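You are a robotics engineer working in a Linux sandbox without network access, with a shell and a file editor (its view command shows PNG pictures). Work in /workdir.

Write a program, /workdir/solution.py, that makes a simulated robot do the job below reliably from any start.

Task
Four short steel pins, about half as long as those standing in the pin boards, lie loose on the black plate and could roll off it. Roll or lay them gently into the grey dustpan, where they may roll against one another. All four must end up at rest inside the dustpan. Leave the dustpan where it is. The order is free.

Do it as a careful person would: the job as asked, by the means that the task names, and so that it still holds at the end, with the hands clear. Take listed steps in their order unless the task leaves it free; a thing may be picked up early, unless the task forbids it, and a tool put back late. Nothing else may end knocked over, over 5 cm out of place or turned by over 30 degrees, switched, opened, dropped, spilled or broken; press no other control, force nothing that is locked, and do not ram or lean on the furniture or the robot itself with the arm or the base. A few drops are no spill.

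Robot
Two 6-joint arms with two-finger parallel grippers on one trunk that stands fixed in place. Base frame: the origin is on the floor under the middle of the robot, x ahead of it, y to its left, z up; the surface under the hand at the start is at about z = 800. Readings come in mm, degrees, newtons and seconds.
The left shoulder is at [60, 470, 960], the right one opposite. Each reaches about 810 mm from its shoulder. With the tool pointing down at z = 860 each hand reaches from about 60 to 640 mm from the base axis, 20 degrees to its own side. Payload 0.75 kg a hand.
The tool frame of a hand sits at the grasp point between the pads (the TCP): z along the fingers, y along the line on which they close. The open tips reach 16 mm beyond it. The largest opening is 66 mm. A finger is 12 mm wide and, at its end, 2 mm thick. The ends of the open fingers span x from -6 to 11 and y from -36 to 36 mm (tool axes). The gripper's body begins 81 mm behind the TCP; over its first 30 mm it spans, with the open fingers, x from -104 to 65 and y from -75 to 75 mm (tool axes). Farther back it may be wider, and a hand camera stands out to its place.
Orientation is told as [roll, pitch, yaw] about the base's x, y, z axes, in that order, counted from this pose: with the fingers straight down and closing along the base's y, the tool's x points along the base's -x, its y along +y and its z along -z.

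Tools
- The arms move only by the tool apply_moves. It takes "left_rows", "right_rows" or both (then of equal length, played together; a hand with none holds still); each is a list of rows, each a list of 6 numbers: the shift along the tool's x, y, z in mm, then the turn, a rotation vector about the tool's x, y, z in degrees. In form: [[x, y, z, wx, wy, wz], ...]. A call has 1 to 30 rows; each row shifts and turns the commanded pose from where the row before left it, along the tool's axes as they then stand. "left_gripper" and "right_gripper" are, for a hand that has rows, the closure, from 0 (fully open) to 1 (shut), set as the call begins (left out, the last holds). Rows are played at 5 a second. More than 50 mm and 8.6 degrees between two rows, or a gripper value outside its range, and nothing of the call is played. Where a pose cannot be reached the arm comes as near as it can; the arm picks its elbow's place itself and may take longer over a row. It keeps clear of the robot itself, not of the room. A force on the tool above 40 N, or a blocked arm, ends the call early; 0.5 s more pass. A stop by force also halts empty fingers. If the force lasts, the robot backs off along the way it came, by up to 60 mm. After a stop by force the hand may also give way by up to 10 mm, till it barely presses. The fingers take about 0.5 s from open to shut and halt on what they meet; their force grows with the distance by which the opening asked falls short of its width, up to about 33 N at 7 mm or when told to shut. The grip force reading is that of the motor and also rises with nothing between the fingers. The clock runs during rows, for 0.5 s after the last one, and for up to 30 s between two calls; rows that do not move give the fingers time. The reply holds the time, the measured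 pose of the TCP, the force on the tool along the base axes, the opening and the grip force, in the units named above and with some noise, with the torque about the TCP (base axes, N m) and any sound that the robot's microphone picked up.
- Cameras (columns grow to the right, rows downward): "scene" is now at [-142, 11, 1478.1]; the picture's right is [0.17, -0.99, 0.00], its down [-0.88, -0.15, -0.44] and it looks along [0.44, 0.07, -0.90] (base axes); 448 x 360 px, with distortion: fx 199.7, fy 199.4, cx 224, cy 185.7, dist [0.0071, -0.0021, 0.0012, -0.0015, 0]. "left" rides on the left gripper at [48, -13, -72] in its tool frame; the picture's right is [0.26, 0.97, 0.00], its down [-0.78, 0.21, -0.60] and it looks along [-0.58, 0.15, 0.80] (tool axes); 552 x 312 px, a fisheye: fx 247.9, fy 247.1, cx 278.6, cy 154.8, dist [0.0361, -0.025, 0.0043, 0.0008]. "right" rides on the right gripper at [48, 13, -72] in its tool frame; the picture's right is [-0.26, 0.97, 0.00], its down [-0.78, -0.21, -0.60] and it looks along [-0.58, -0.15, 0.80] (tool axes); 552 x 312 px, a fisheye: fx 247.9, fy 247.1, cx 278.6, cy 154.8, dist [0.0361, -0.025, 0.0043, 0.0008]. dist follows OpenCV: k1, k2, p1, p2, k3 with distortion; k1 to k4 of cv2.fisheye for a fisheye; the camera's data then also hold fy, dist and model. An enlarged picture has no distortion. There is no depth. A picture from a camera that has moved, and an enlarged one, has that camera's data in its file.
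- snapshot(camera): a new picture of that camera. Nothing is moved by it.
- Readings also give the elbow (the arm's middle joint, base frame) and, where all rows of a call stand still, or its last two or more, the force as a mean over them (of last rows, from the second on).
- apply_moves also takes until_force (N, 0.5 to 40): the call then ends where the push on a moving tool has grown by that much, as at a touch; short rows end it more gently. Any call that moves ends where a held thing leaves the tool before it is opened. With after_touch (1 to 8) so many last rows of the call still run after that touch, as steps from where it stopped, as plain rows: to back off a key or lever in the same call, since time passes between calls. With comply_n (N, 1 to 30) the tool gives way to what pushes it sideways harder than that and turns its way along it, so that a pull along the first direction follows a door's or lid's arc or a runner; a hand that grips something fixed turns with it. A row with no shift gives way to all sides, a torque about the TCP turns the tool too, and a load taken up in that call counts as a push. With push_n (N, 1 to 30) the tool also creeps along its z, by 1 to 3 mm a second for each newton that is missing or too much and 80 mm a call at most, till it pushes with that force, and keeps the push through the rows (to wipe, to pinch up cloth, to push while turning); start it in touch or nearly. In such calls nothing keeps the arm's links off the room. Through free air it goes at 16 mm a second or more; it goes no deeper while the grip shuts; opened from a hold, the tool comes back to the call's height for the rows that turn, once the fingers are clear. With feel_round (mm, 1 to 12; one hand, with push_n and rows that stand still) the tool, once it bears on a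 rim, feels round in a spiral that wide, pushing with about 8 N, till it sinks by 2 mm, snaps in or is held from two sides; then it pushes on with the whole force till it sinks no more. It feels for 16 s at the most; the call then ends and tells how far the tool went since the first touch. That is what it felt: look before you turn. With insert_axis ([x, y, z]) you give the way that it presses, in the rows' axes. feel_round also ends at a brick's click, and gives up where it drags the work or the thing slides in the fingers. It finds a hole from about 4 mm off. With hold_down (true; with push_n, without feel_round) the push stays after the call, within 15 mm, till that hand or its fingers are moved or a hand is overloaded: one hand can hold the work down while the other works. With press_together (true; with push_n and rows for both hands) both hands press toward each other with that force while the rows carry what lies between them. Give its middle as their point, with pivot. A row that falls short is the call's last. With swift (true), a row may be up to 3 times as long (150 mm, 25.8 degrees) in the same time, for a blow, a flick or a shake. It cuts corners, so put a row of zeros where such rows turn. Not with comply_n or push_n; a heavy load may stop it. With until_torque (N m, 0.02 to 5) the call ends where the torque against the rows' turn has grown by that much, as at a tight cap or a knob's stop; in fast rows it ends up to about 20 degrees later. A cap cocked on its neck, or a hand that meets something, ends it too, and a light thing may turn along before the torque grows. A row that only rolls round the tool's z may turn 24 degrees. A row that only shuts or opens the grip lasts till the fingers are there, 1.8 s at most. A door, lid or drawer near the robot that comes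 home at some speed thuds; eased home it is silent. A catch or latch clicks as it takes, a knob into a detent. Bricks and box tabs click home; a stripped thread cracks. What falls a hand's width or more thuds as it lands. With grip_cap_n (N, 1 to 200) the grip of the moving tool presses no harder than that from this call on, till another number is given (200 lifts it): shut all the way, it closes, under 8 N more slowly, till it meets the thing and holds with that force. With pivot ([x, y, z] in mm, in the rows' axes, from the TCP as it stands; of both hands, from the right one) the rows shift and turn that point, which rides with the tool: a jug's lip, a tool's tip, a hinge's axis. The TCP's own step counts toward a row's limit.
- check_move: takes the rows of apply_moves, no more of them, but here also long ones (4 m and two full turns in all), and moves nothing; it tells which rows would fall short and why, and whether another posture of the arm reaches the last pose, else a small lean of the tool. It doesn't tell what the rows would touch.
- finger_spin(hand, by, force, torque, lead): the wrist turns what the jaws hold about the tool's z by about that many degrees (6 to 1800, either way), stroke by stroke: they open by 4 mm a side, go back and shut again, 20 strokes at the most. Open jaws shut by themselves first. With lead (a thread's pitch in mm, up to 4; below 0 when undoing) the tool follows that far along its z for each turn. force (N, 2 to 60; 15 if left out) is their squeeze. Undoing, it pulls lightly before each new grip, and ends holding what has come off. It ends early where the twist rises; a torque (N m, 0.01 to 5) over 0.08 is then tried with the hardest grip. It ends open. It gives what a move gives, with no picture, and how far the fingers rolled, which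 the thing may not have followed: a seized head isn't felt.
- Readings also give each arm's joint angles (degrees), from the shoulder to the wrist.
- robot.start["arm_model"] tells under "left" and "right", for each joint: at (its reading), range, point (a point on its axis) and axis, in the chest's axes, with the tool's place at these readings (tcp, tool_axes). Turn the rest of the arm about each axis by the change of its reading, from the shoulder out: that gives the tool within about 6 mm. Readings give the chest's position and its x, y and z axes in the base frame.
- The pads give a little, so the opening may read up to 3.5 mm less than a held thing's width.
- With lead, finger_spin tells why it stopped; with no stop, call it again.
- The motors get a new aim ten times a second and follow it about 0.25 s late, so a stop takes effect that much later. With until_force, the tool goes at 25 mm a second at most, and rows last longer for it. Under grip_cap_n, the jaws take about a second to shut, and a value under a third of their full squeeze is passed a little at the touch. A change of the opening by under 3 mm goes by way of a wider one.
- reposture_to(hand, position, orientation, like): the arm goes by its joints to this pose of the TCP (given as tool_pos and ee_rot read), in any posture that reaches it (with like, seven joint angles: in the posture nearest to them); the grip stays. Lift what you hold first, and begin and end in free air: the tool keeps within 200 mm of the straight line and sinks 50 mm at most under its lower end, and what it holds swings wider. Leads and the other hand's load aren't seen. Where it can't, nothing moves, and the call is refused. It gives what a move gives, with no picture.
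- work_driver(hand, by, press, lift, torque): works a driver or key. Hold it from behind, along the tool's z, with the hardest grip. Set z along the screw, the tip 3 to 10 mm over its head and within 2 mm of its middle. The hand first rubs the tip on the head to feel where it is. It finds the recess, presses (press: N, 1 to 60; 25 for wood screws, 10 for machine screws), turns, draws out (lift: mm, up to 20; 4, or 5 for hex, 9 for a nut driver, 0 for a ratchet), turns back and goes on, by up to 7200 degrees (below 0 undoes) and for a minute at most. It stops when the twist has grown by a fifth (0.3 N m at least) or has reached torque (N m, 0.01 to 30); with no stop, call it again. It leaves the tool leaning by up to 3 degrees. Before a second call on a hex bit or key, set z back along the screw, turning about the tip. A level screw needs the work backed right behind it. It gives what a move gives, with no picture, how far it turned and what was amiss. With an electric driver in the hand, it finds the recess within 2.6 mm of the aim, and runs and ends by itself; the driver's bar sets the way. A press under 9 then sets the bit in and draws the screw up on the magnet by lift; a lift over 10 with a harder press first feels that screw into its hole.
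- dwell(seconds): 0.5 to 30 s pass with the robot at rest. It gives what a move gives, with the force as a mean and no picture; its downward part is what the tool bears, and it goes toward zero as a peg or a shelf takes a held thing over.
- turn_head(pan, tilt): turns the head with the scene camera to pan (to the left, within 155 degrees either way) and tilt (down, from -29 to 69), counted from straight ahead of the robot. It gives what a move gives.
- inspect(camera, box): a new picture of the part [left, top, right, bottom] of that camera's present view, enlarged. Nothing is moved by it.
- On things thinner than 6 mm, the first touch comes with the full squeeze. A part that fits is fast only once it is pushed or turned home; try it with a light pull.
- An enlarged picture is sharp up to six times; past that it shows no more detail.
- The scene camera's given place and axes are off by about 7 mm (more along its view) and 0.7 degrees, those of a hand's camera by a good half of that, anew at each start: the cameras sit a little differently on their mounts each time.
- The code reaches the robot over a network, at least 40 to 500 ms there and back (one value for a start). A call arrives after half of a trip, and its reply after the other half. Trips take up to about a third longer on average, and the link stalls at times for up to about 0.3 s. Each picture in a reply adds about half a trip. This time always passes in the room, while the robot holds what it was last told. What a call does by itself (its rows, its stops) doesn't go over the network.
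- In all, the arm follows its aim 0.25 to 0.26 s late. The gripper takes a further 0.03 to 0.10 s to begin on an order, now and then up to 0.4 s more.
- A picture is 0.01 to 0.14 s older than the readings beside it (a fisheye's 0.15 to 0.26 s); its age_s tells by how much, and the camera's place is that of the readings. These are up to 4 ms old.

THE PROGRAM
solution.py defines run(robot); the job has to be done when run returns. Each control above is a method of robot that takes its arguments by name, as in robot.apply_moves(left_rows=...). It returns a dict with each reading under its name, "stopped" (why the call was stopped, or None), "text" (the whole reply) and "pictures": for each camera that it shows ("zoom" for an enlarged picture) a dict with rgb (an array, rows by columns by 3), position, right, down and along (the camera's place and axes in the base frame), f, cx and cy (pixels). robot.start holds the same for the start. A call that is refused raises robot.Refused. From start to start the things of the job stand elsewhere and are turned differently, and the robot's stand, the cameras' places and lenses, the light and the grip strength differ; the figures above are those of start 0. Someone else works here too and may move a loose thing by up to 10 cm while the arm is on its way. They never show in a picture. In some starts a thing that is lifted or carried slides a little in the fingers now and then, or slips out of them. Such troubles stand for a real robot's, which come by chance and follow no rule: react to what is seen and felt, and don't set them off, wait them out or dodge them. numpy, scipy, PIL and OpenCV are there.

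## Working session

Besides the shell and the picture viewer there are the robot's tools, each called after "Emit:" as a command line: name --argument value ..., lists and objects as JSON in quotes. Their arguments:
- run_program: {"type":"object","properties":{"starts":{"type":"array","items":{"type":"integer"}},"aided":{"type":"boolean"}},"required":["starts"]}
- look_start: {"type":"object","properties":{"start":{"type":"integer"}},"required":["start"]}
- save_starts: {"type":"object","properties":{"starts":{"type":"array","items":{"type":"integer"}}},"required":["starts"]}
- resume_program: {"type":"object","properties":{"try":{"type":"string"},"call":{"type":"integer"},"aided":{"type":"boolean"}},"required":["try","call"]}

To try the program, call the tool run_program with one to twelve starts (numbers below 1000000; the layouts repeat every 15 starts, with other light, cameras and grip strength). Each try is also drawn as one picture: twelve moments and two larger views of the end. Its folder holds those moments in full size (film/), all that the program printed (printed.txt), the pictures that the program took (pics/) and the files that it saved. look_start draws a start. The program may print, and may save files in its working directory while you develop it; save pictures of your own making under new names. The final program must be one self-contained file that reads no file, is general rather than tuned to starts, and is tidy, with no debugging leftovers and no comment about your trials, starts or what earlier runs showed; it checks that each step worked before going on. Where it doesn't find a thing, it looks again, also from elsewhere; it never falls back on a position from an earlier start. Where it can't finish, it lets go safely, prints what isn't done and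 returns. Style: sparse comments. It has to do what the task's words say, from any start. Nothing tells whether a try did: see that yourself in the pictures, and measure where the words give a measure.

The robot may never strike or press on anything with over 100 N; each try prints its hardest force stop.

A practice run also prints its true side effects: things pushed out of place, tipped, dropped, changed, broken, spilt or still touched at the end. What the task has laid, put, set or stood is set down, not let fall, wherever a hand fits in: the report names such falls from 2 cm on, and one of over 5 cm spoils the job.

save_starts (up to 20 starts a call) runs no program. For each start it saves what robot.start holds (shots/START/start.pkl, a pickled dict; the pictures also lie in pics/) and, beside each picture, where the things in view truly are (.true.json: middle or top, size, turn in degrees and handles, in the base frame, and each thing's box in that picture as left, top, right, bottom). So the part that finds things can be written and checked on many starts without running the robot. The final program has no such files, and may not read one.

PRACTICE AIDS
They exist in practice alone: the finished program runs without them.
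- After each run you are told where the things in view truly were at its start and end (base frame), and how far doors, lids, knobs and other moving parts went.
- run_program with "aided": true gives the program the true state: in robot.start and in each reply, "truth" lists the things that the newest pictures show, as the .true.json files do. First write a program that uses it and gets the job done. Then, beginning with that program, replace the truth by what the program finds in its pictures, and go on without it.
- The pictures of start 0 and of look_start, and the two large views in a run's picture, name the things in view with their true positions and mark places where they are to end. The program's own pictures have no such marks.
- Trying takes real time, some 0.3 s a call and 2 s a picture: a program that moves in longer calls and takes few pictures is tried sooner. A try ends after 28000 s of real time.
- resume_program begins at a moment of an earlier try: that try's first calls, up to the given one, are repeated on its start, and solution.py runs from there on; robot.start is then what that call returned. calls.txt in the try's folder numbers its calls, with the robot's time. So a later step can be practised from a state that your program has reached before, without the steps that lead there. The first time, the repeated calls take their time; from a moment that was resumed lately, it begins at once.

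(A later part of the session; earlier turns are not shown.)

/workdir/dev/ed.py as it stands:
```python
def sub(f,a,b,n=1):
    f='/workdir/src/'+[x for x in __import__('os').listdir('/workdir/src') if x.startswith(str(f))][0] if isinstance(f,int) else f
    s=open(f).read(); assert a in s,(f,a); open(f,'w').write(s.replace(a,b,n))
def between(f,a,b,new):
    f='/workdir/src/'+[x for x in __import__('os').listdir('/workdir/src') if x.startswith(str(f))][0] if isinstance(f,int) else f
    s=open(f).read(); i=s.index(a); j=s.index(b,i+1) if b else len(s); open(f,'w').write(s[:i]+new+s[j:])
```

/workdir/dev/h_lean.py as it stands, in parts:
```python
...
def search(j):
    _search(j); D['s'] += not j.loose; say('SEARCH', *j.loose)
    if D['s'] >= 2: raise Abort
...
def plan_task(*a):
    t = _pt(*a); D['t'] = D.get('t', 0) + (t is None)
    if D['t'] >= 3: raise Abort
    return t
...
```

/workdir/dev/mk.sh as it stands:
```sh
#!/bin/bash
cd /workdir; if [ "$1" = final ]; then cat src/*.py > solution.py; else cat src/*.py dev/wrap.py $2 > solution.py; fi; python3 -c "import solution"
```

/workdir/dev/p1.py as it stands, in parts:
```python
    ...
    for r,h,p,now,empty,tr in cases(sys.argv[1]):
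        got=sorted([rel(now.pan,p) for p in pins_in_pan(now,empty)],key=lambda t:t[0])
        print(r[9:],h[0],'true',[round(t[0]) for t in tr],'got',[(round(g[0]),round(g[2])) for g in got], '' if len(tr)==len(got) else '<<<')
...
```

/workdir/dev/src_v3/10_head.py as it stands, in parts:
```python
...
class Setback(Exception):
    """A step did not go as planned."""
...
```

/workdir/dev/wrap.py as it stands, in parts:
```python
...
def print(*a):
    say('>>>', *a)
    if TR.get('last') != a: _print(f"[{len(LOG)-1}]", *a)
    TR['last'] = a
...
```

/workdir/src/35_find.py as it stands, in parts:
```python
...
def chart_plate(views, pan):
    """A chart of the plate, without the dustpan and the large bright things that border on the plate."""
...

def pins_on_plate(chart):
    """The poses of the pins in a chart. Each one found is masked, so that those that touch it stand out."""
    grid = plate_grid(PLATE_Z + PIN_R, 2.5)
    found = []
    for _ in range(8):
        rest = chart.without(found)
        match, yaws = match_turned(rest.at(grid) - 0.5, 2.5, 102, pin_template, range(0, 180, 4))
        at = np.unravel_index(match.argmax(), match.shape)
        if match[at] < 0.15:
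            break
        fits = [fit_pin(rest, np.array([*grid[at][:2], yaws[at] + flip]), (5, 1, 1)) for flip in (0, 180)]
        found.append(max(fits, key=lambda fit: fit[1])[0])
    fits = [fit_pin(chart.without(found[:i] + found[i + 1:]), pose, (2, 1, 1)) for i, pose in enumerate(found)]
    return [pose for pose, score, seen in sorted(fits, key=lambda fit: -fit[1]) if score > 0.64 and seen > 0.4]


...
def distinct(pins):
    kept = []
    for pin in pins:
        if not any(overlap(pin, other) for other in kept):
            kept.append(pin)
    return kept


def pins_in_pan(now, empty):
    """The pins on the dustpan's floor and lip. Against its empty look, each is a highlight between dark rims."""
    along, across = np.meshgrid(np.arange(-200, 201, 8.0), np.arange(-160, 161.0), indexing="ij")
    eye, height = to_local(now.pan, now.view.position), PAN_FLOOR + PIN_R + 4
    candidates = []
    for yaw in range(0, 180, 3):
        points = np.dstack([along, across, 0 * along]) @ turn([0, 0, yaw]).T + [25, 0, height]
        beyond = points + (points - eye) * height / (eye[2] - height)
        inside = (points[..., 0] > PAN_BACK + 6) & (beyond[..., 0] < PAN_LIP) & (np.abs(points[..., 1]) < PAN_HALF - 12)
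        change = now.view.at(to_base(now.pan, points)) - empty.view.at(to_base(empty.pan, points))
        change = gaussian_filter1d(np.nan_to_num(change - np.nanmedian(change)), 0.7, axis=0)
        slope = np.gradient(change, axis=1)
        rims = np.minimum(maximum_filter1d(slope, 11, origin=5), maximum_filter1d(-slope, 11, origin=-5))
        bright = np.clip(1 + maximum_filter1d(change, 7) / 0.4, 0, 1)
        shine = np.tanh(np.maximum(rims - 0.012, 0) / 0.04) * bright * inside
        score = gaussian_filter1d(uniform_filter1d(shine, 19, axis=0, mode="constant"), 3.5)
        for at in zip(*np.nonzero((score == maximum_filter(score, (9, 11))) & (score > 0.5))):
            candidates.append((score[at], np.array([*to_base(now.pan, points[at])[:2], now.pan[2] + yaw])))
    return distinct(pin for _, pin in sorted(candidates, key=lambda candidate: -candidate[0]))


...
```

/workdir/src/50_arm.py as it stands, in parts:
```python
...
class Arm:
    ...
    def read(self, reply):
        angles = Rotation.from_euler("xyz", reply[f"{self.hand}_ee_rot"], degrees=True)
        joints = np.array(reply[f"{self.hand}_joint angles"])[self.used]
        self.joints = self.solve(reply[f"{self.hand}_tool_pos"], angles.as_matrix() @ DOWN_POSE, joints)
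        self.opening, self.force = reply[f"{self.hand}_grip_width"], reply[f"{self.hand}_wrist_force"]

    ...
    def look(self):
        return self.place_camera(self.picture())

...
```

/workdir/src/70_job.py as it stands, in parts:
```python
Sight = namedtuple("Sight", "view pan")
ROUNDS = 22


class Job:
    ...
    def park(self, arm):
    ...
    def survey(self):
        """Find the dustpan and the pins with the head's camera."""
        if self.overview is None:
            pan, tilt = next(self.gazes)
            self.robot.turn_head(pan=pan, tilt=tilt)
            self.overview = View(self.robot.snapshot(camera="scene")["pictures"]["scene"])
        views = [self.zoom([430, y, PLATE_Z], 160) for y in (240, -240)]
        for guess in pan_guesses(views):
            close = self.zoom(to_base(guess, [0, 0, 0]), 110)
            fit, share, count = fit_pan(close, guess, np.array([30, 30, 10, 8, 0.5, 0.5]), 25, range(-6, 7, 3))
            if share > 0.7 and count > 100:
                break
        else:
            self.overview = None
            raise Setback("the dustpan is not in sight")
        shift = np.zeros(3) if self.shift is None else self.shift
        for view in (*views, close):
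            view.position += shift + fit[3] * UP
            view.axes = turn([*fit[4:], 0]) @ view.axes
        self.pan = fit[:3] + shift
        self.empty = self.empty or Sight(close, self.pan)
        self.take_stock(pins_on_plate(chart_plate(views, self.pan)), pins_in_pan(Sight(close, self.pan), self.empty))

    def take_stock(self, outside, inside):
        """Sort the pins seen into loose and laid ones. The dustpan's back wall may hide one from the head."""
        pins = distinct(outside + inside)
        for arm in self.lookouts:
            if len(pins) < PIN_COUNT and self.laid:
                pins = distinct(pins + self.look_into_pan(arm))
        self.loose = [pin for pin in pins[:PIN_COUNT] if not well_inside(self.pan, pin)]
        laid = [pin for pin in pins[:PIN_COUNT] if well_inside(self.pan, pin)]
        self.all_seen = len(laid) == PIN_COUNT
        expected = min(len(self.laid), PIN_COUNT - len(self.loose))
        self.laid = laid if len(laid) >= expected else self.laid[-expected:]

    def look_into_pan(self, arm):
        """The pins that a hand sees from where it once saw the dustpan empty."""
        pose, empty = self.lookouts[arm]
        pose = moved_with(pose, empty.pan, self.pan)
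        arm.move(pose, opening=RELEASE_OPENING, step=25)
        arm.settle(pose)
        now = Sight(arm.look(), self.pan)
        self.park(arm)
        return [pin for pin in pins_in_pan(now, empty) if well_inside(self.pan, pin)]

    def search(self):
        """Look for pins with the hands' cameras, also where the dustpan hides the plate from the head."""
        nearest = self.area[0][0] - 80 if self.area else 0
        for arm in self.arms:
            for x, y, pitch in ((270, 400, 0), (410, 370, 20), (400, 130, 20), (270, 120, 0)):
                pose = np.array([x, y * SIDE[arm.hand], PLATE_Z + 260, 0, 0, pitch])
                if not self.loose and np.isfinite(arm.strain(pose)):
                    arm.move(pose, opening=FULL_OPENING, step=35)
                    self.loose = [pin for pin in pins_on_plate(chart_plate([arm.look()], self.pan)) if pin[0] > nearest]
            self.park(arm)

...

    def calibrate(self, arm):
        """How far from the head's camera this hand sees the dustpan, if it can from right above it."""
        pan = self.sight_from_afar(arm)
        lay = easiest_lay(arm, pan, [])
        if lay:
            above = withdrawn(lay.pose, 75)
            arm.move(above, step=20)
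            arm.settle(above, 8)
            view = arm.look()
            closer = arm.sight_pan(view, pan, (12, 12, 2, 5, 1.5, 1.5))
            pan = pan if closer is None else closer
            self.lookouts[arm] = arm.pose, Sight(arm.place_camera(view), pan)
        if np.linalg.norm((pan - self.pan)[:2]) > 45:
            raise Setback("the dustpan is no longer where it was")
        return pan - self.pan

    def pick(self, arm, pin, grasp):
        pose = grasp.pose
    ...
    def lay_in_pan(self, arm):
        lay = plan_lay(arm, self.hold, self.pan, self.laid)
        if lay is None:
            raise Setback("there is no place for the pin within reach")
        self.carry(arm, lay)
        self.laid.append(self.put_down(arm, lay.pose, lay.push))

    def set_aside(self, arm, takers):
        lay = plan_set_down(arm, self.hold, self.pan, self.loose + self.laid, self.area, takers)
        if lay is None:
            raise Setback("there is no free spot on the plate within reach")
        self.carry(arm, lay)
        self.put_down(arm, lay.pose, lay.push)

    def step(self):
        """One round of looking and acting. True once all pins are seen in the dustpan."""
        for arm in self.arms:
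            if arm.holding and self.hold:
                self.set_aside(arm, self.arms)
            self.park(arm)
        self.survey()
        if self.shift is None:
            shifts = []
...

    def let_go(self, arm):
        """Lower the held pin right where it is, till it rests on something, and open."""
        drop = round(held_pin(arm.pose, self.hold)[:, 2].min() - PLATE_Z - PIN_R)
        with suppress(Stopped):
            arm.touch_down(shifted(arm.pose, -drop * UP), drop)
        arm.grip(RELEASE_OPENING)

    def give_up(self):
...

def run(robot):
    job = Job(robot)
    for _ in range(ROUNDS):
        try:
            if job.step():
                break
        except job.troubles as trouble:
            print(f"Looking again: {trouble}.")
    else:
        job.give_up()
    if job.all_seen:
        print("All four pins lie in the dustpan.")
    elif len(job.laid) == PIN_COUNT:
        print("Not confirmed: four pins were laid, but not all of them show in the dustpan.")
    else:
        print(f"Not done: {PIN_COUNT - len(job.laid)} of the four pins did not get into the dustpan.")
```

```bash
cd /workdir; cat > /tmp/e.py <<'EOF'
exec(open('/workdir/dev/ed.py').read())
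sub(35, 'def pins_in_pan(now, empty):', 'def pins_in_pan(now, empty, least_score):')
sub(35, '(score > 0.5)', '(score > least_score)')
sub(35, 'def pins_on_plate(chart):', 'def pins_on_plate(chart, least_seen):')
sub(35, 'and seen > 0.4]', 'and seen > least_seen]')
sub(70, '''        self.take_stock(pins_on_plate(chart_plate(views, self.pan)), pins_in_pan(Sight(close, self.pan), self.empty))
''', '''        self.take_stock(pins_on_plate(chart_plate(views, self.pan), least_seen=0.4)
                        + pins_in_pan(Sight(close, self.pan), self.empty, least_score=0.5))
''')
sub(70, 'def take_stock(self, outside, inside):', 'def take_stock(self, pins):')
sub(70, 'pins = distinct(outside + inside)', 'pins = distinct(pins)')
sub(70, 'pins_in_pan(now, empty) if', 'pins_in_pan(now, empty, least_score=0.33) if')
sub(70, '''                    self.loose = [pin for pin in pins_on_plate(chart_plate([arm.look()], self.pan)) if pin[0] > nearest]
''', '''                    pins = pins_on_plate(chart_plate([arm.look()], self.pan), least_seen=0.75)
                    self.loose = [pin for pin in pins if pin[0] > nearest]
''')
between(70, '''def run(robot):''', '''    if job.all_seen:
        print("All''', '''def run(robot):
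    job = Job(robot)
    setbacks = 0
    for _ in range(MOST_ROUNDS):
        try:
            job.step()
            setbacks = 0
        except job.troubles as trouble:
            print(f"Setback: {trouble}.")
            setbacks += 1
        if job.all_seen or setbacks == MOST_SETBACKS:
            break
    if not job.all_seen:
        job.give_up()
''')
sub(70, 'ROUNDS = 22\n', 'MOST_ROUNDS, MOST_SETBACKS = 26, 7\n')
between(70, '''    def step(self):''', '''    def let_go''', '''    def fetch(self):
        """Bring one loose pin into the dustpan, or to where the other hand can take it."""
        if self.area is None:
            x, y, _ = np.transpose(self.loose)
            self.area = (np.median(x) + 5, np.median(x) + 130), (min(y.min(), -200), max(y.max(), 200))
        task = plan_task(self.arms, self.pan, self.loose, self.laid, self.area, self.failed)
        if task is None:
            raise Setback("no pin can be grasped")
        self.loose = [pin for pin in self.loose if pin is not task.pin]
        self.failed.append(task)
        self.pick(task.arm, task.pin, task.grasp)
        self.failed.pop()
        for tries_left in (2, 1, 0):
            try:
                return self.set_aside(task.arm, [task.taker]) if task.relay else self.lay_in_pan(task.arm)
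            except Stopped:
                if not (tries_left and task.arm.holding):
                    raise

    def step(self):
        """One round of looking and acting."""
        for arm in self.arms:
            if arm.holding and self.hold:
                self.set_aside(arm, self.arms)
            self.park(arm)
        self.survey()
        if self.shift is None:
            self.calibrate()
        elif not self.all_seen:
            if not self.loose:
                self.search()
            self.fetch()

''')
sub(70, '''                    self.loose = [pin for pin in pins if pin[0] > nearest]
            self.park(arm)
''', '''                    self.loose = [pin for pin in pins if pin[0] > nearest]
            self.park(arm)
        if not self.loose:
            self.overview = None
            raise Setback("a pin is not in sight")
''')
sub(70, 'def calibrate(self, arm):', 'def hand_shift(self, arm):')
sub(70, '''        return pan - self.pan

''', '''        return (pan - self.pan) * [1, 1, 0]

    def calibrate(self):
        """Make the head and both hands agree on where the dustpan is."""
        shifts = []
        for arm in self.arms:
            shifts.append(self.hand_shift(arm))
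            self.park(arm)
        self.shift = np.mean(shifts, axis=0)
        for arm, shift in zip(self.arms, shifts):
            arm.origin = self.shift - shift

''')
EOF
python3 /tmp/e.py; dev/mk.sh; sed -i 's/pins_in_pan(now,empty)\]/pins_in_pan(now,empty,0.3) if well_inside(now.pan,p)]/' dev/p1.py;  python3 dev/p1.py '018*' | grep '<<<'; sed -n 18,40p dev/c4.py; python3 dev/c4.py | cut -c1-170
```

```text
        r=plan_route(a,hold,pose,shifted(l.pose,l.push),terrain(pan,loose+laid),x0-7)
        bot=np.array([held_pin(p,hold)[0,2]-PIN_R-PLATE_Z for p in r]);d=np.r_[0,np.linalg.norm(np.diff(r[:,:2],axis=0),axis=1)]
        mid=to_local(pan,held_pin(l.pose,hold).mean(axis=0))
        print('  ',a.hand[0],'R' if t.relay else ' ',f'c{t.cost:.0f} g{g.cost:.1f} w{g.opening} r{g.pose[4]} lay',l.pose[3:],l.pose[:2] if t.relay else mid[:2],f'push{np.linalg.norm(l.push):.0f} st{a.stretch(l.pose):.0f}/{a.stretch(r).max():.0f} len{d.sum():.0f} hmax{bot.max():.0f} >48:{d[bot>48].sum():.0f}')
        if k in (0,3) or t.relay:
            for p,b in zip(r[::2],bot[::2]): q=held_pin(p,hold);cv2.line(im,P(q[0]),P(q[-1]),(0,255,0) if b<30 else (0,255,255) if b<48 else (0,0,255))
        new=np.array([*on_tool(l.pose,hold.centre)[:2],l.pose[3]+(hold.sign<0)*180])
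        if t.relay: loose.append(new);continue
        laid=[np.array([*to_base(pan,[min(to_local(pan,to_base(p,[0,0,0]))[0],mid[0]-31-22*(len(laid)-1-j)),0,0])[:2],p[2]]) for j,p in enumerate(laid)]+[new]
    print(f'   {time.time()-t0:.1f}s');cv2.putText(im,str(s),(5,20),0,0.6,(255,255,255));ims.append(im[:,60:560])
while len(ims)%3: ims.append(0*ims[0])
cv2.imwrite('dev/m1.png',np.vstack([np.hstack(ims[i:i+3]) for i in range(0,len(ims),3)]))
0 [473. -88.  -5.]
   l   c67 g4.1 w44.0 r0.0 lay [-95.  24.  26.] [-5. 14.] push0 st560/563 len492 hmax58 >48:116
   r   c29 g1.3 w44.0 r0.0 lay [85.  0. 18.] [ 0. -0.] push26 st518/543 len502 hmax46 >48:0
   r   c33 g0.4 w44.0 r0.0 lay [ 85. -12.  10.] [15.  0.] push16 st518/540 len501 hmax46 >48:0
   l R c98 g0.0 w44.0 r0.0 lay [15.  0.  0.] [301.3  69. ] push0 st472/474 len261 hmax20 >48:0
   r   c29 g2.8 w44.0 r0.0 lay [85.  0. 26.] [40. -0.] push6 st530/555 len362 hmax66 >48:141
   6.7s
1 [420.  -5. 167.]
   r   c24 g1.3 w44.0 r0.0 lay [77. -6. 18.] [-25.   0.] push0 st532/534 len237 hmax66 >48:90
   r   c31 g1.2 w44.0 r0.0 lay [77.  0. 18.] [-15.  -0.] push21 st537/533 len314 hmax52 >48:90
   l   c34 g0.4 w44.0 r0.0 lay [-103.   12.   10.] [10. -0.] push6 st533/534 len322 hmax46 >48:0
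   l   c42 g0.3 w44.0 r0.0 lay [-103.    6.   10.] [35.  0.] push6 st531/532 len383 hmax46 >48:0
   1.9s
2 [ 551. -114.    1.]
   r   c34 g1.2 w44.0 r0.0 lay [91. -6. 18.] [-15.  -0.] push0 st542/545 len478 hmax57 >48:66
   r   c41 g0.3 w44.0 r0.0 lay [ 91. -18.  10.] [ -0. -14.] push16 st526/546 len488 hmax46 >48:0
   l R c92 g0.1 w44.0 r0.0 lay [0. 0. 0.] [351.2  40. ] push0 st523/525 len160 hmax20 >48:0
   r   c35 g4.7 w44.0 r0.0 lay [ 91. -12.  33.] [15. -0.] push16 st529/556 len354 hmax66 >48:133
   l R c101 g0.0 w44.0 r0.0 lay [0. 0. 0.] [351.2  40. ] push0 st523/525 len240 hmax20 >48:0
   r   c36 g4.7 w44.0 r0.0 lay [ 91. -18.  33.] [40.  0.] push6 st535/557 len353 hmax66 >48:133
   11.3s
3 [575. -26. -82.]
   r   c44 g3.4 w44.0 r0.0 lay [ 8. 24. 26.] [ 10. -14.] push0 st543/546 len311 hmax25 >48:0
   r   c51 g1.1 w44.0 r0.0 lay [ 8. 24. 18.] [ 50. -14.] push0 st546/548 len313 hmax25 >48:0
   l R c106 g3.4 w44.0 r0.0 lay [15.  0. 26.] [398.4  68.2] push0 st496/498 len182 hmax20 >48:0
   r   c37 g9.0 w44.0 r10.0 lay [ 8. 12. 33.] [50.  0.] push31 st533/538 len271 hmax66 >48:163
   l R c111 g1.1 w44.0 r0.0 lay [15.  0. 18.] [399.4  68.5] push0 st505/508 len262 hmax20 >48:0
   r   c35 g9.0 w44.0 r10.0 lay [ 8. 12. 33.] [50.  0.] push31 st533/538 len271 hmax66 >48:163
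   13.8s
4 [365. 140. 179.]
   r   c49 g5.7 w44.0 r0.0 lay [ 89. -18.  33.] [-5. 14.] push0 st544/545 len576 hmax46 >48:0
   r   c58 g9.5 w39.0 r-10.0 lay [ 89. -12.  33.] [15. 14.] push11 st540/541 len607 hmax46 >48:0
   l   c22 g1.6 w39.0 r0.0 lay [-91.   0.  10.] [20.  0.] push26 st412/402 len297 hmax49 >48:15
   l   c27 g0.0 w44.0 r0.0 lay [-91.   0.   0.] [45. -0.] push6 st421/426 len248 hmax47 >48:0
   1.9s
5 [ 469.    3. -144.]
   l   c36 g1.1 w44.0 r0.0 lay [-54.  12.  18.] [-30. -14.] push0 st541/544 len346 hmax66 >48:135
   l   c43 g1.5 w44.0 r0.0 lay [-54.   6.  18.] [-15. -14.] push16 st542/546 len414 hmax66 >48:150
   r   c28 g0.4 w44.0 r0.0 lay [126. -18.  10.] [20.  0.] push0 st538/540 len212 hmax40 >48:0
   r   c34 g0.4 w44.0 r0.0 lay [126. -12.  10.] [45. -0.] push6 st534/534 len257 hmax46 >48:0
   1.9s
6 [480.  86. 162.]
   r   c50 g6.8 w44.0 r0.0 lay [ 72. -24.  33.] [10. 14.] push0 st548/553 len431 hmax51 >48:75
   r   c59 g11.6 w39.0 r-10.0 lay [ 72. -18.  33.] [30. 14.] push11 st545/549 len524 hmax50 >48:60
   l   c28 g0.4 w44.0 r0.0 lay [-108.   18.   10.] [-35.   0.] push0 st530/537 len293 hmax46 >48:0
   l   c33 g0.0 w44.0 r0.0 lay [-108.    6.    0.] [30. -0.] push0 st524/527 len299 hmax36 >48:0
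   2.0s
7 [556.  57.  87.]
   l   c39 g4.2 w44.0 r0.0 lay [ -3. -18.  26.] [-25.  14.] push0 st541/543 len340 hmax25 >48:0
   l   c43 g1.6 w44.0 r0.0 lay [ -3. -18.  18.] [-0. 14.] push6 st545/547 len347 hmax46 >48:0
   r R c91 g0.1 w44.0 r0.0 lay [-15.   0.   0.] [351.3 -49. ] push0 st516/518 len201 hmax20 >48:0
   l   c29 g2.6 w44.0 r0.0 lay [ -3. -12.  26.] [20. -0.] push11 st536/539 len558 hmax46 >48:0
   r R c98 g0.0 w44.0 r0.0 lay [-15.   0.   0.] [351.3 -49. ] push0 st516/518 len281 hmax20 >48:0
   l   c28 g2.6 w44.0 r0.0 lay [-3. -6. 26.] [45.  0.] push6 st533/539 len565 hmax46 >48:0
   10.4s
8 [536.  17. -27.]
   l   c53 g1.2 w44.0 r0.0 lay [-117.   24.   18.] [-5. 14.] push0 st555/558 len463 hmax66 >48:158
   r   c58 g9.1 w44.0 r-10.0 lay [ 63. -18.  33.] [0. 0.] push26 st552/563 len454 hmax46 >48:0
   r   c73 g19.2 w39.0 r-10.0 lay [ 63. -12.  33.] [ 35. -14.] push0 st555/557 len481 hmax39 >48:0
   l R c111 g1.6 w44.0 r0.0 lay [-45.   0.  18.] [350.9 -45.9] push0 st535/538 len395 hmax84 >48:176
   r   c47 g9.4 w44.0 r0.0 lay [ 63. -24.  33.] [ 50. -14.] push16 st550/559 len470 hmax46 >48:0
   6.2s
9 [458.  66. 171.]
   r   c47 g4.2 w44.0 r0.0 lay [ 81. -24.  26.] [-15.  14.] push0 st544/546 len429 hmax38 >48:0
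   r   c56 g1.6 w44.0 r0.0 lay [ 81. -24.  18.] [40. 14.] push0 st545/548 len434 hmax40 >48:0
   l   c28 g0.1 w44.0 r0.0 lay [-99.   0.   0.] [45.  0.] push26 st533/520 len228 hmax46 >48:0
   l   c33 g0.0 w44.0 r0.0 lay [-99.   0.   0.] [50.  0.] push26 st529/516 len271 hmax46 >48:0
   2.1s
10 [ 533.  -38. -105.]
   l   c60 g3.4 w44.0 r0.0 lay [-15. -24.  26.] [  0. -14.] push0 st562/565 len330 hmax66 >48:181
   l   c102 g19.7 w39.0 r10.0 lay [-23. -24.  33.] [  5. -14.] push37 st547/570 len429 hmax66 >48:212
   r   c32 g1.2 w44.0 r0.0 lay [-15.  12.  18.] [40. -0.] push7 st538/537 len208 hmax46 >48:0
   r   c38 g1.1 w44.0 r0.0 lay [-15.  12.  18.] [50.  0.] push21 st530/526 len260 hmax46 >48:0
   3.2s
11 [555.   3. -95.]
   l   c46 g3.4 w44.0 r0.0 lay [ -5. -24.  26.] [  0. -14.] push0 st549/552 len302 hmax66 >48:186
   l   c80 g8.1 w39.0 r10.0 lay [ -5. -24.  26.] [  5. -14.] push26 st549/570 len406 hmax66 >48:191
   r   c41 g1.2 w44.0 r0.0 lay [-5. 24. 18.] [ 45. -14.] push0 st538/540 len254 hmax25 >48:0
   r   c47 g1.1 w44.0 r0.0 lay [-5. 24. 18.] [50.  0.] push26 st544/536 len305 hmax46 >48:0
   2.0s
12 [458. -45.  22.]
   r   c32 g0.4 w44.0 r0.0 lay [112.  -6.  10.] [-15.  -0.] push0 st536/542 len454 hmax51 >48:60
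   r   c41 g0.3 w44.0 r0.0 lay [112. -18.  10.] [-0. -0.] push16 st511/544 len493 hmax47 >48:0
   l   c35 g2.5 w44.0 r0.0 lay [-68.  18.  26.] [15. 14.] push16 st536/544 len381 hmax46 >48:0
   l   c48 g6.7 w44.0 r0.0 lay [-68.  18.  26.] [40. 14.] push6 st543/549 len407 hmax46 >48:0
   2.3s
13 [ 346. -108.  169.]
   r   c23 g0.4 w44.0 r0.0 lay [79. -6. 10.] [-25.   0.] push0 st433/438 len223 hmax66 >48:114
   r   c29 g0.0 w44.0 r0.0 lay [79.  0.  0.] [-15.  -0.] push21 st469/467 len291 hmax66 >48:105
   l   c36 g2.6 w44.0 r0.0 lay [-101.   12.   26.] [15.  0.] push1 st539/542 len365 hmax46 >48:0
   l   c44 g1.2 w44.0 r0.0 lay [-101.   12.   18.] [45.  0.] push1 st542/546 len373 hmax46 >48:0
   2.0s
14 [507.  10.  -6.]
   l   c38 g1.2 w44.0 r0.0 lay [-96.  18.  18.] [-5. 14.] push0 st540/551 len451 hmax52 >48:53
   l   c50 g1.6 w44.0 r0.0 lay [-96.  24.  18.] [ 5. 14.] push21 st532/553 len455 hmax51 >48:50
   r   c46 g4.2 w44.0 r0.0 lay [ 84. -24.  26.] [  5. -14.] push31 st527/550 len429 hmax46 >48:0
   r   c55 g8.4 w39.0 r-10.0 lay [ 84. -24.  26.] [ 40. -14.] push0 st547/553 len460 hmax46 >48:0
   2.6s
```

```bash
cd /workdir; wc -l src/*.py; cat dev/mk.sh; cat src/10_head.py src/20_view.py src/30_pan.py
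```

```text
   90 src/10_head.py
  100 src/20_view.py
   88 src/30_pan.py
  212 src/35_find.py
   81 src/40_hand.py
  199 src/50_arm.py
  270 src/60_plan.py
  293 src/70_job.py
 1333 total
#!/bin/bash
cd /workdir; if [ "$1" = final ]; then cat src/*.py > solution.py; else cat src/*.py dev/wrap.py $2 > solution.py; fi; python3 -c "import solution"
"""Lay the four loose steel pins crosswise into the dustpan.

Lengths are in mm, angles in degrees. A thing on the plate has the pose (x, y, yaw). The
dustpan's frame has its origin in the middle of its floor, u toward the lip and v across.
A hand's pose is (x, y, z, yaw, roll, pitch): it rolls about the pin and pitches along it.
"""
import itertools
from collections import namedtuple
from contextlib import suppress
from functools import lru_cache
from types import SimpleNamespace

import cv2
import numpy as np
from scipy.ndimage import gaussian_filter1d, maximum_filter, maximum_filter1d, uniform_filter1d
from scipy.optimize import least_squares
from scipy.sparse import csr_matrix
from scipy.sparse.csgraph import dijkstra
from scipy.spatial.transform import Rotation

PLATE_Z = 800.0
WORK_AREA = ((130, 760), (-620, 620))
PIN_COUNT = 4
PIN_R = 11.0
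PIN_BUTT, PIN_SHOULDER, PIN_TIP = -78.0, 73.0, 91.0  # along the pin from its centre of mass
PAN_BACK, PAN_KNEE, PAN_RIDGE, PAN_NOSE, PAN_LIP = -82.0, -30.0, 88.0, 122.0, 133.5
PAN_HALF, PAN_WALL, PAN_FLOOR, PAN_COMB = 122.5, 46.0, 3.5, -68.0
LAY_PITCH, LAST_SLOT = 31.0, 48.0
HANDLE = np.array([[-76.0, 0, 42], [-200, 0, 52]])
HANDLE_R = 12.0
FULL_OPENING = 66.0
TIP_Z, WRIST = 16.0, 200.0  # fingertips beyond the TCP, wrist behind it
EASY_STRETCH, MOST_STRETCH, ARM_LENGTH = 535.0, 585.0, 606.0
SIDE = {"left": 1, "right": -1}
UP = np.array([0.0, 0, 1])
DOWN_POSE = np.diag([-1.0, 1, -1])


class Setback(Exception):
    """A step did not go as planned."""


class Stopped(Setback):
    """The robot ended a move early."""


def turn(vector):
    return cv2.Rodrigues(np.radians(np.asarray(vector, float)))[0]


def turn_vector(matrix):
    return Rotation.from_matrix(matrix).as_rotvec(degrees=True)


def unit(v):
    return v / np.linalg.norm(v, axis=-1, keepdims=True)


def heading(yaw):
    return np.stack([np.cos(np.radians(yaw)), np.sin(np.radians(yaw)), np.zeros(np.shape(yaw))], axis=-1)


def bearing(vector):
    return np.degrees(np.arctan2(vector[..., 1], vector[..., 0]))


def wrap(angle, period=360):
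    return (angle + period / 2) % period - period / 2


def to_base(pose, points):
    return np.asarray(points, float) @ turn([0, 0, pose[2]]).T + [pose[0], pose[1], PLATE_Z]


def to_local(pose, points):
    return (np.asarray(points, float) - [pose[0], pose[1], PLATE_Z]) @ turn([0, 0, pose[2]])


def line(a, b, step):
    """Points about a step apart between a and b."""
    a, b = np.asarray(a, float), np.asarray(b, float)
    n = max(1, round(np.linalg.norm(b - a) / step))
    return a + np.outer((np.arange(n) + 0.5) / n, b - a)


def segment_distance(points, a, b):
    t = np.clip((points - a) @ (b - a) / ((b - a) @ (b - a)), 0, 1)
    return np.linalg.norm(points - a - t[..., None] * (b - a), axis=-1)


class View:
    """A picture with its camera; `free` marks the pixels that show the room."""

    def __init__(self, picture):
        self.position = np.array(picture["position"], float)
        self.axes = np.array([picture[k] for k in ("right", "down", "along")], float).T
        self.focal = np.array([picture["f"], picture.get("fy", picture["f"])])
        self.centre = np.array([picture["cx"], picture["cy"]])
        self.fisheye = picture["dist"][:4] if picture.get("model") == "fisheye" else None
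        grey = cv2.GaussianBlur(np.asarray(picture["rgb"], np.float32).mean(axis=2), (0, 0), 0.8)
        self.level = np.log(grey + 12)
        self.free = np.ones(grey.shape, np.uint8)
        if self.fisheye is not None:
            rim = cv2.morphologyEx((grey < 3).astype(np.uint8), cv2.MORPH_OPEN, np.ones((5, 5)))
            self.free = 1 - cv2.dilate(rim, np.ones((9, 9)))

    def pixels(self, local):
        """Where points given in the camera's axes show."""
        if self.fisheye is None:
            return local[..., :2] / np.maximum(local[..., 2:], 1e-3) * self.focal + self.centre
        radius = np.maximum(np.hypot(local[..., 0], local[..., 1]), 1e-6)
        angle = np.minimum(np.arctan2(radius, local[..., 2]), 1.6)
        bent = angle * np.polyval([*self.fisheye[::-1], 1], angle ** 2)
        return local[..., :2] * (bent / radius)[..., None] * self.focal + self.centre

    def project(self, points):
        return self.pixels((points - self.position) @ self.axes)

    def sample(self, pixels):
        """Log brightness at these pixels, NaN where the room is not seen."""
        flat = np.clip(pixels, -1e4, 1e4).reshape(-1, 2).astype(np.float32)
        n = len(flat)
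        grid = np.resize(flat, (n // 1000 + 1, 1000, 2))
        level = cv2.remap(self.level, grid, None, cv2.INTER_LINEAR, borderMode=cv2.BORDER_REPLICATE)
        level[cv2.remap(self.free, grid, None, cv2.INTER_NEAREST) == 0] = np.nan
        return level.ravel()[:n].reshape(pixels.shape[:-1])

    def at(self, points):
        return self.sample(self.project(points))

    def hide(self, points, margin):
        """Mask the outline of a convex body."""
        hull = cv2.convexHull(np.clip(self.project(points), -2e3, 2e3).astype(np.int32))
        cv2.fillConvexPoly(self.free, hull, 0)
        cv2.polylines(self.free, [hull], True, 0, 2 * margin)


def mean_seen(values, axis=-1, least=1):
    seen = np.isfinite(values)
    count = seen.sum(axis=axis)
    return np.where(count >= least, np.where(seen, values, 0).sum(axis=axis) / np.maximum(count, 1), np.nan)


def find_steps(view, pixels, normals, reach):
    """How far along its normal each pixel's bright-to-dark step lies, and how strong it is."""
    shifts = np.arange(-reach - 1.5, reach + 2, 0.5)
    profile = view.sample(pixels[:, None] + shifts[:, None] * normals[:, None])
    ratio = np.nan_to_num(profile[:, :-4] - profile[:, 4:], nan=0)
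    step = np.nan_to_num(np.exp(profile[:, :-4]) - np.exp(profile[:, 4:]), nan=0)
    shifts, rows = shifts[2:-2], np.arange(len(step))
    best = 1 + np.argmax((np.minimum(step, 200 * ratio) * np.exp(-0.5 * (shifts / reach) ** 2))[:, 1:-1], axis=1)
    before, peak, after = (step[rows, best + k] for k in (-1, 0, 1))
    fine = np.clip((before - after) / np.minimum(2 * (before - 2 * peak + after), -1e-6), -1, 1)
    seen = np.isfinite(profile[:, profile.shape[1] // 2])
    return shifts[best] + 0.5 * fine, np.where(seen, ratio[rows, best], np.nan)


def fit_outline(view, outline, place, guess, spread, reaches, start):
    """Fit parameters so that a model's outline lies on the picture's edges.

    outline(x) gives model points and their dark-side neighbours, place(x, points) their pixels.
    Returns the parameters, the share of visible points that found an edge, and their count.
    """
    x = np.array(start, float)
    share, count = 0.0, 0
    for reach in reaches:
        points, beside = outline(x)
        pixels = place(x, points)
        normals = unit(place(x, beside) - pixels + 1e-9)
        shift, strength = find_steps(view, pixels, normals, reach)
        good = np.nan_to_num(strength) > 0.22
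        if good.sum() < 8:
            return x, 0.0, 0
        target = (pixels + shift[:, None] * normals)[good]
        weight = np.minimum(strength[good] / 0.3, 1)

        def misses(p):
            return ((place(p, points[good]) - target) * normals[good]).sum(axis=1)

        for _ in range(3):
            miss = misses(x)
            slope = np.stack([(misses(x + 0.01 * d) - miss) / 0.01 for d in np.eye(len(x))], axis=1)
            w = weight / (1 + (miss / (0.3 * reach)) ** 2) / 3
            prior = 1 / np.square(spread)
            x -= np.linalg.solve(slope.T * w @ slope + np.diag(prior), slope.T * w @ miss + prior * (x - guess))
        count = int((np.abs(misses(x)) < 1.5).sum())
        share = count / np.isfinite(strength).sum()
    return x, share, count


def side_wall(v):
    return [(PAN_BACK, v, 0), (PAN_BACK, v, PAN_WALL), (PAN_KNEE, v, PAN_WALL), (PAN_NOSE, v, 3), (PAN_NOSE, v, 0)]


def across_pan(u0, z0, u1, z1):
    return [(u0, -PAN_HALF, z0), (u0, PAN_HALF, z0), (u1, PAN_HALF, z1), (u1, -PAN_HALF, z1)]


# Faces with their shade: 2 is the bright plastic, 1 the rubber lip, 0 the plate around them.
PAN_FACES = [(np.array(face, float), shade) for face, shade in [
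    (side_wall(PAN_HALF), 2), (side_wall(-PAN_HALF), 2), (across_pan(PAN_BACK, 0, PAN_BACK, PAN_WALL), 2),
    (across_pan(PAN_BACK, PAN_FLOOR, PAN_RIDGE, 5), 2), (across_pan(PAN_RIDGE, 5, PAN_LIP, 0.5), 1)]]


def pan_shade(eye, points):
    """The shade seen along the rays from eye through points (dustpan frame); -1 on the handle."""
    rays = unit(points - eye)
    depth = np.full(rays.shape[:-1], np.inf)
    shades = np.zeros(rays.shape[:-1], int)
    for face, shade in PAN_FACES:
        sides = np.roll(face, -1, axis=0) - face
        normal = np.cross(sides[0], sides[1])
        distance = (face[0] - eye) @ normal / (rays @ normal + 1e-9)
        inward = np.cross(normal, sides)
        hits = eye + distance[..., None] * rays
        inside = (hits @ inward.T >= (face * inward).sum(axis=1)).all(axis=-1) & (distance > 0) & (distance < depth)
        depth[inside], shades[inside] = distance[inside], shade
    spine = line(*HANDLE, 8) - eye
    shades[((spine ** 2).sum(axis=1) - (rays @ spine.T) ** 2).min(axis=-1) < (HANDLE_R + 3) ** 2] = -1
    return shades


def pan_outline(eye):
    """Points on the dustpan's bright-to-dark edges as seen from eye, and their dark neighbours."""
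    edges = [(face[i - 1], face[i]) for face, _ in PAN_FACES[:2] for i in (1, 2, 3, 0)]
    edges += [PAN_FACES[2][0][:2], PAN_FACES[2][0][2:], PAN_FACES[3][0][2:]]
    runs = [line(a, b, 5) for a, b in edges]
    points = np.vstack(runs)
    aside = np.vstack([unit(np.cross(run - eye, b - a)) for run, (a, b) in zip(runs, edges)])
    one, other = pan_shade(eye, points + 1.5 * aside), pan_shade(eye, points - 1.5 * aside)
    keep = ((one == 2) != (other == 2)) & (one >= 0) & (other >= 0)
    return points[keep], (points + np.sign(other - one)[:, None] * aside)[keep]


def slide_outline(view, pixels, normals, reach, twists):
    """The outline shifted and twisted in the picture so that it lies on edges, the best way first."""
    step = max(2, reach / 14)
    grid = np.arange(-reach, reach + 0.1, step)
    shifts = np.stack(np.meshgrid(grid, grid), axis=-1).reshape(-1, 1, 2)
    middle = pixels.mean(axis=0)
    spins = np.array([turn([0, 0, -twist])[None, :2, :2] for twist in twists])
    moved, out = (pixels - middle) @ spins + middle + shifts, 1.3 * step * normals @ spins
    scores = np.nansum(np.tanh(2 * (view.sample(moved - out) - view.sample(moved + out))), axis=-1)
    for _ in range(6):
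        twist, shift = np.unravel_index(scores.argmax(), scores.shape)
        scores[:, np.linalg.norm(shifts - shifts[shift], axis=(1, 2)) < 5 * step] = -np.inf
        yield moved[twist, shift]


def fit_pan(view, pose, spread, reach, twists, pivot=None):
    """Fit the dustpan's pose and, about pivot, a rise and tilt of the camera.

    Returns [x, y, yaw, rise, tilt x, tilt y], the share of matched edge points and their count.
    """
    pivot = view.position if pivot is None else pivot

    def local_eye(x):
        return to_local(x, turn([x[4], x[5], 0]) @ (view.position - pivot) + pivot + x[3] * UP)

    def place(x, points):
        return view.project((to_base(x, points) - pivot - x[3] * UP) @ turn([x[4], x[5], 0]) + pivot)

    guess = np.array([*pose, 0, 0, 0], float)
    points, beside = (p[::2] for p in pan_outline(local_eye(guess)))
    pixels = place(guess, points)
    near = (np.abs(pixels - view.centre) < view.centre + reach).all(axis=1)
    if near.sum() < 10:
        return guess, 0.0, 0
    points, pixels, normals = points[near], pixels[near], unit(place(guess, beside[near]) - pixels[near])
    fits = []
    for slid in slide_outline(view, pixels, normals, reach, twists):
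        start = least_squares(lambda x: np.r_[(place(x, points) - slid).ravel() / 15, (x - guess) / spread], guess).x
        fits.append(fit_outline(view, lambda x: pan_outline(local_eye(x)), place, guess, spread, (10, 7, 5, 3, 2), start))
        if fits[-1][1] > 0.85:
            break
    return max(fits, key=lambda fit: fit[1])
```

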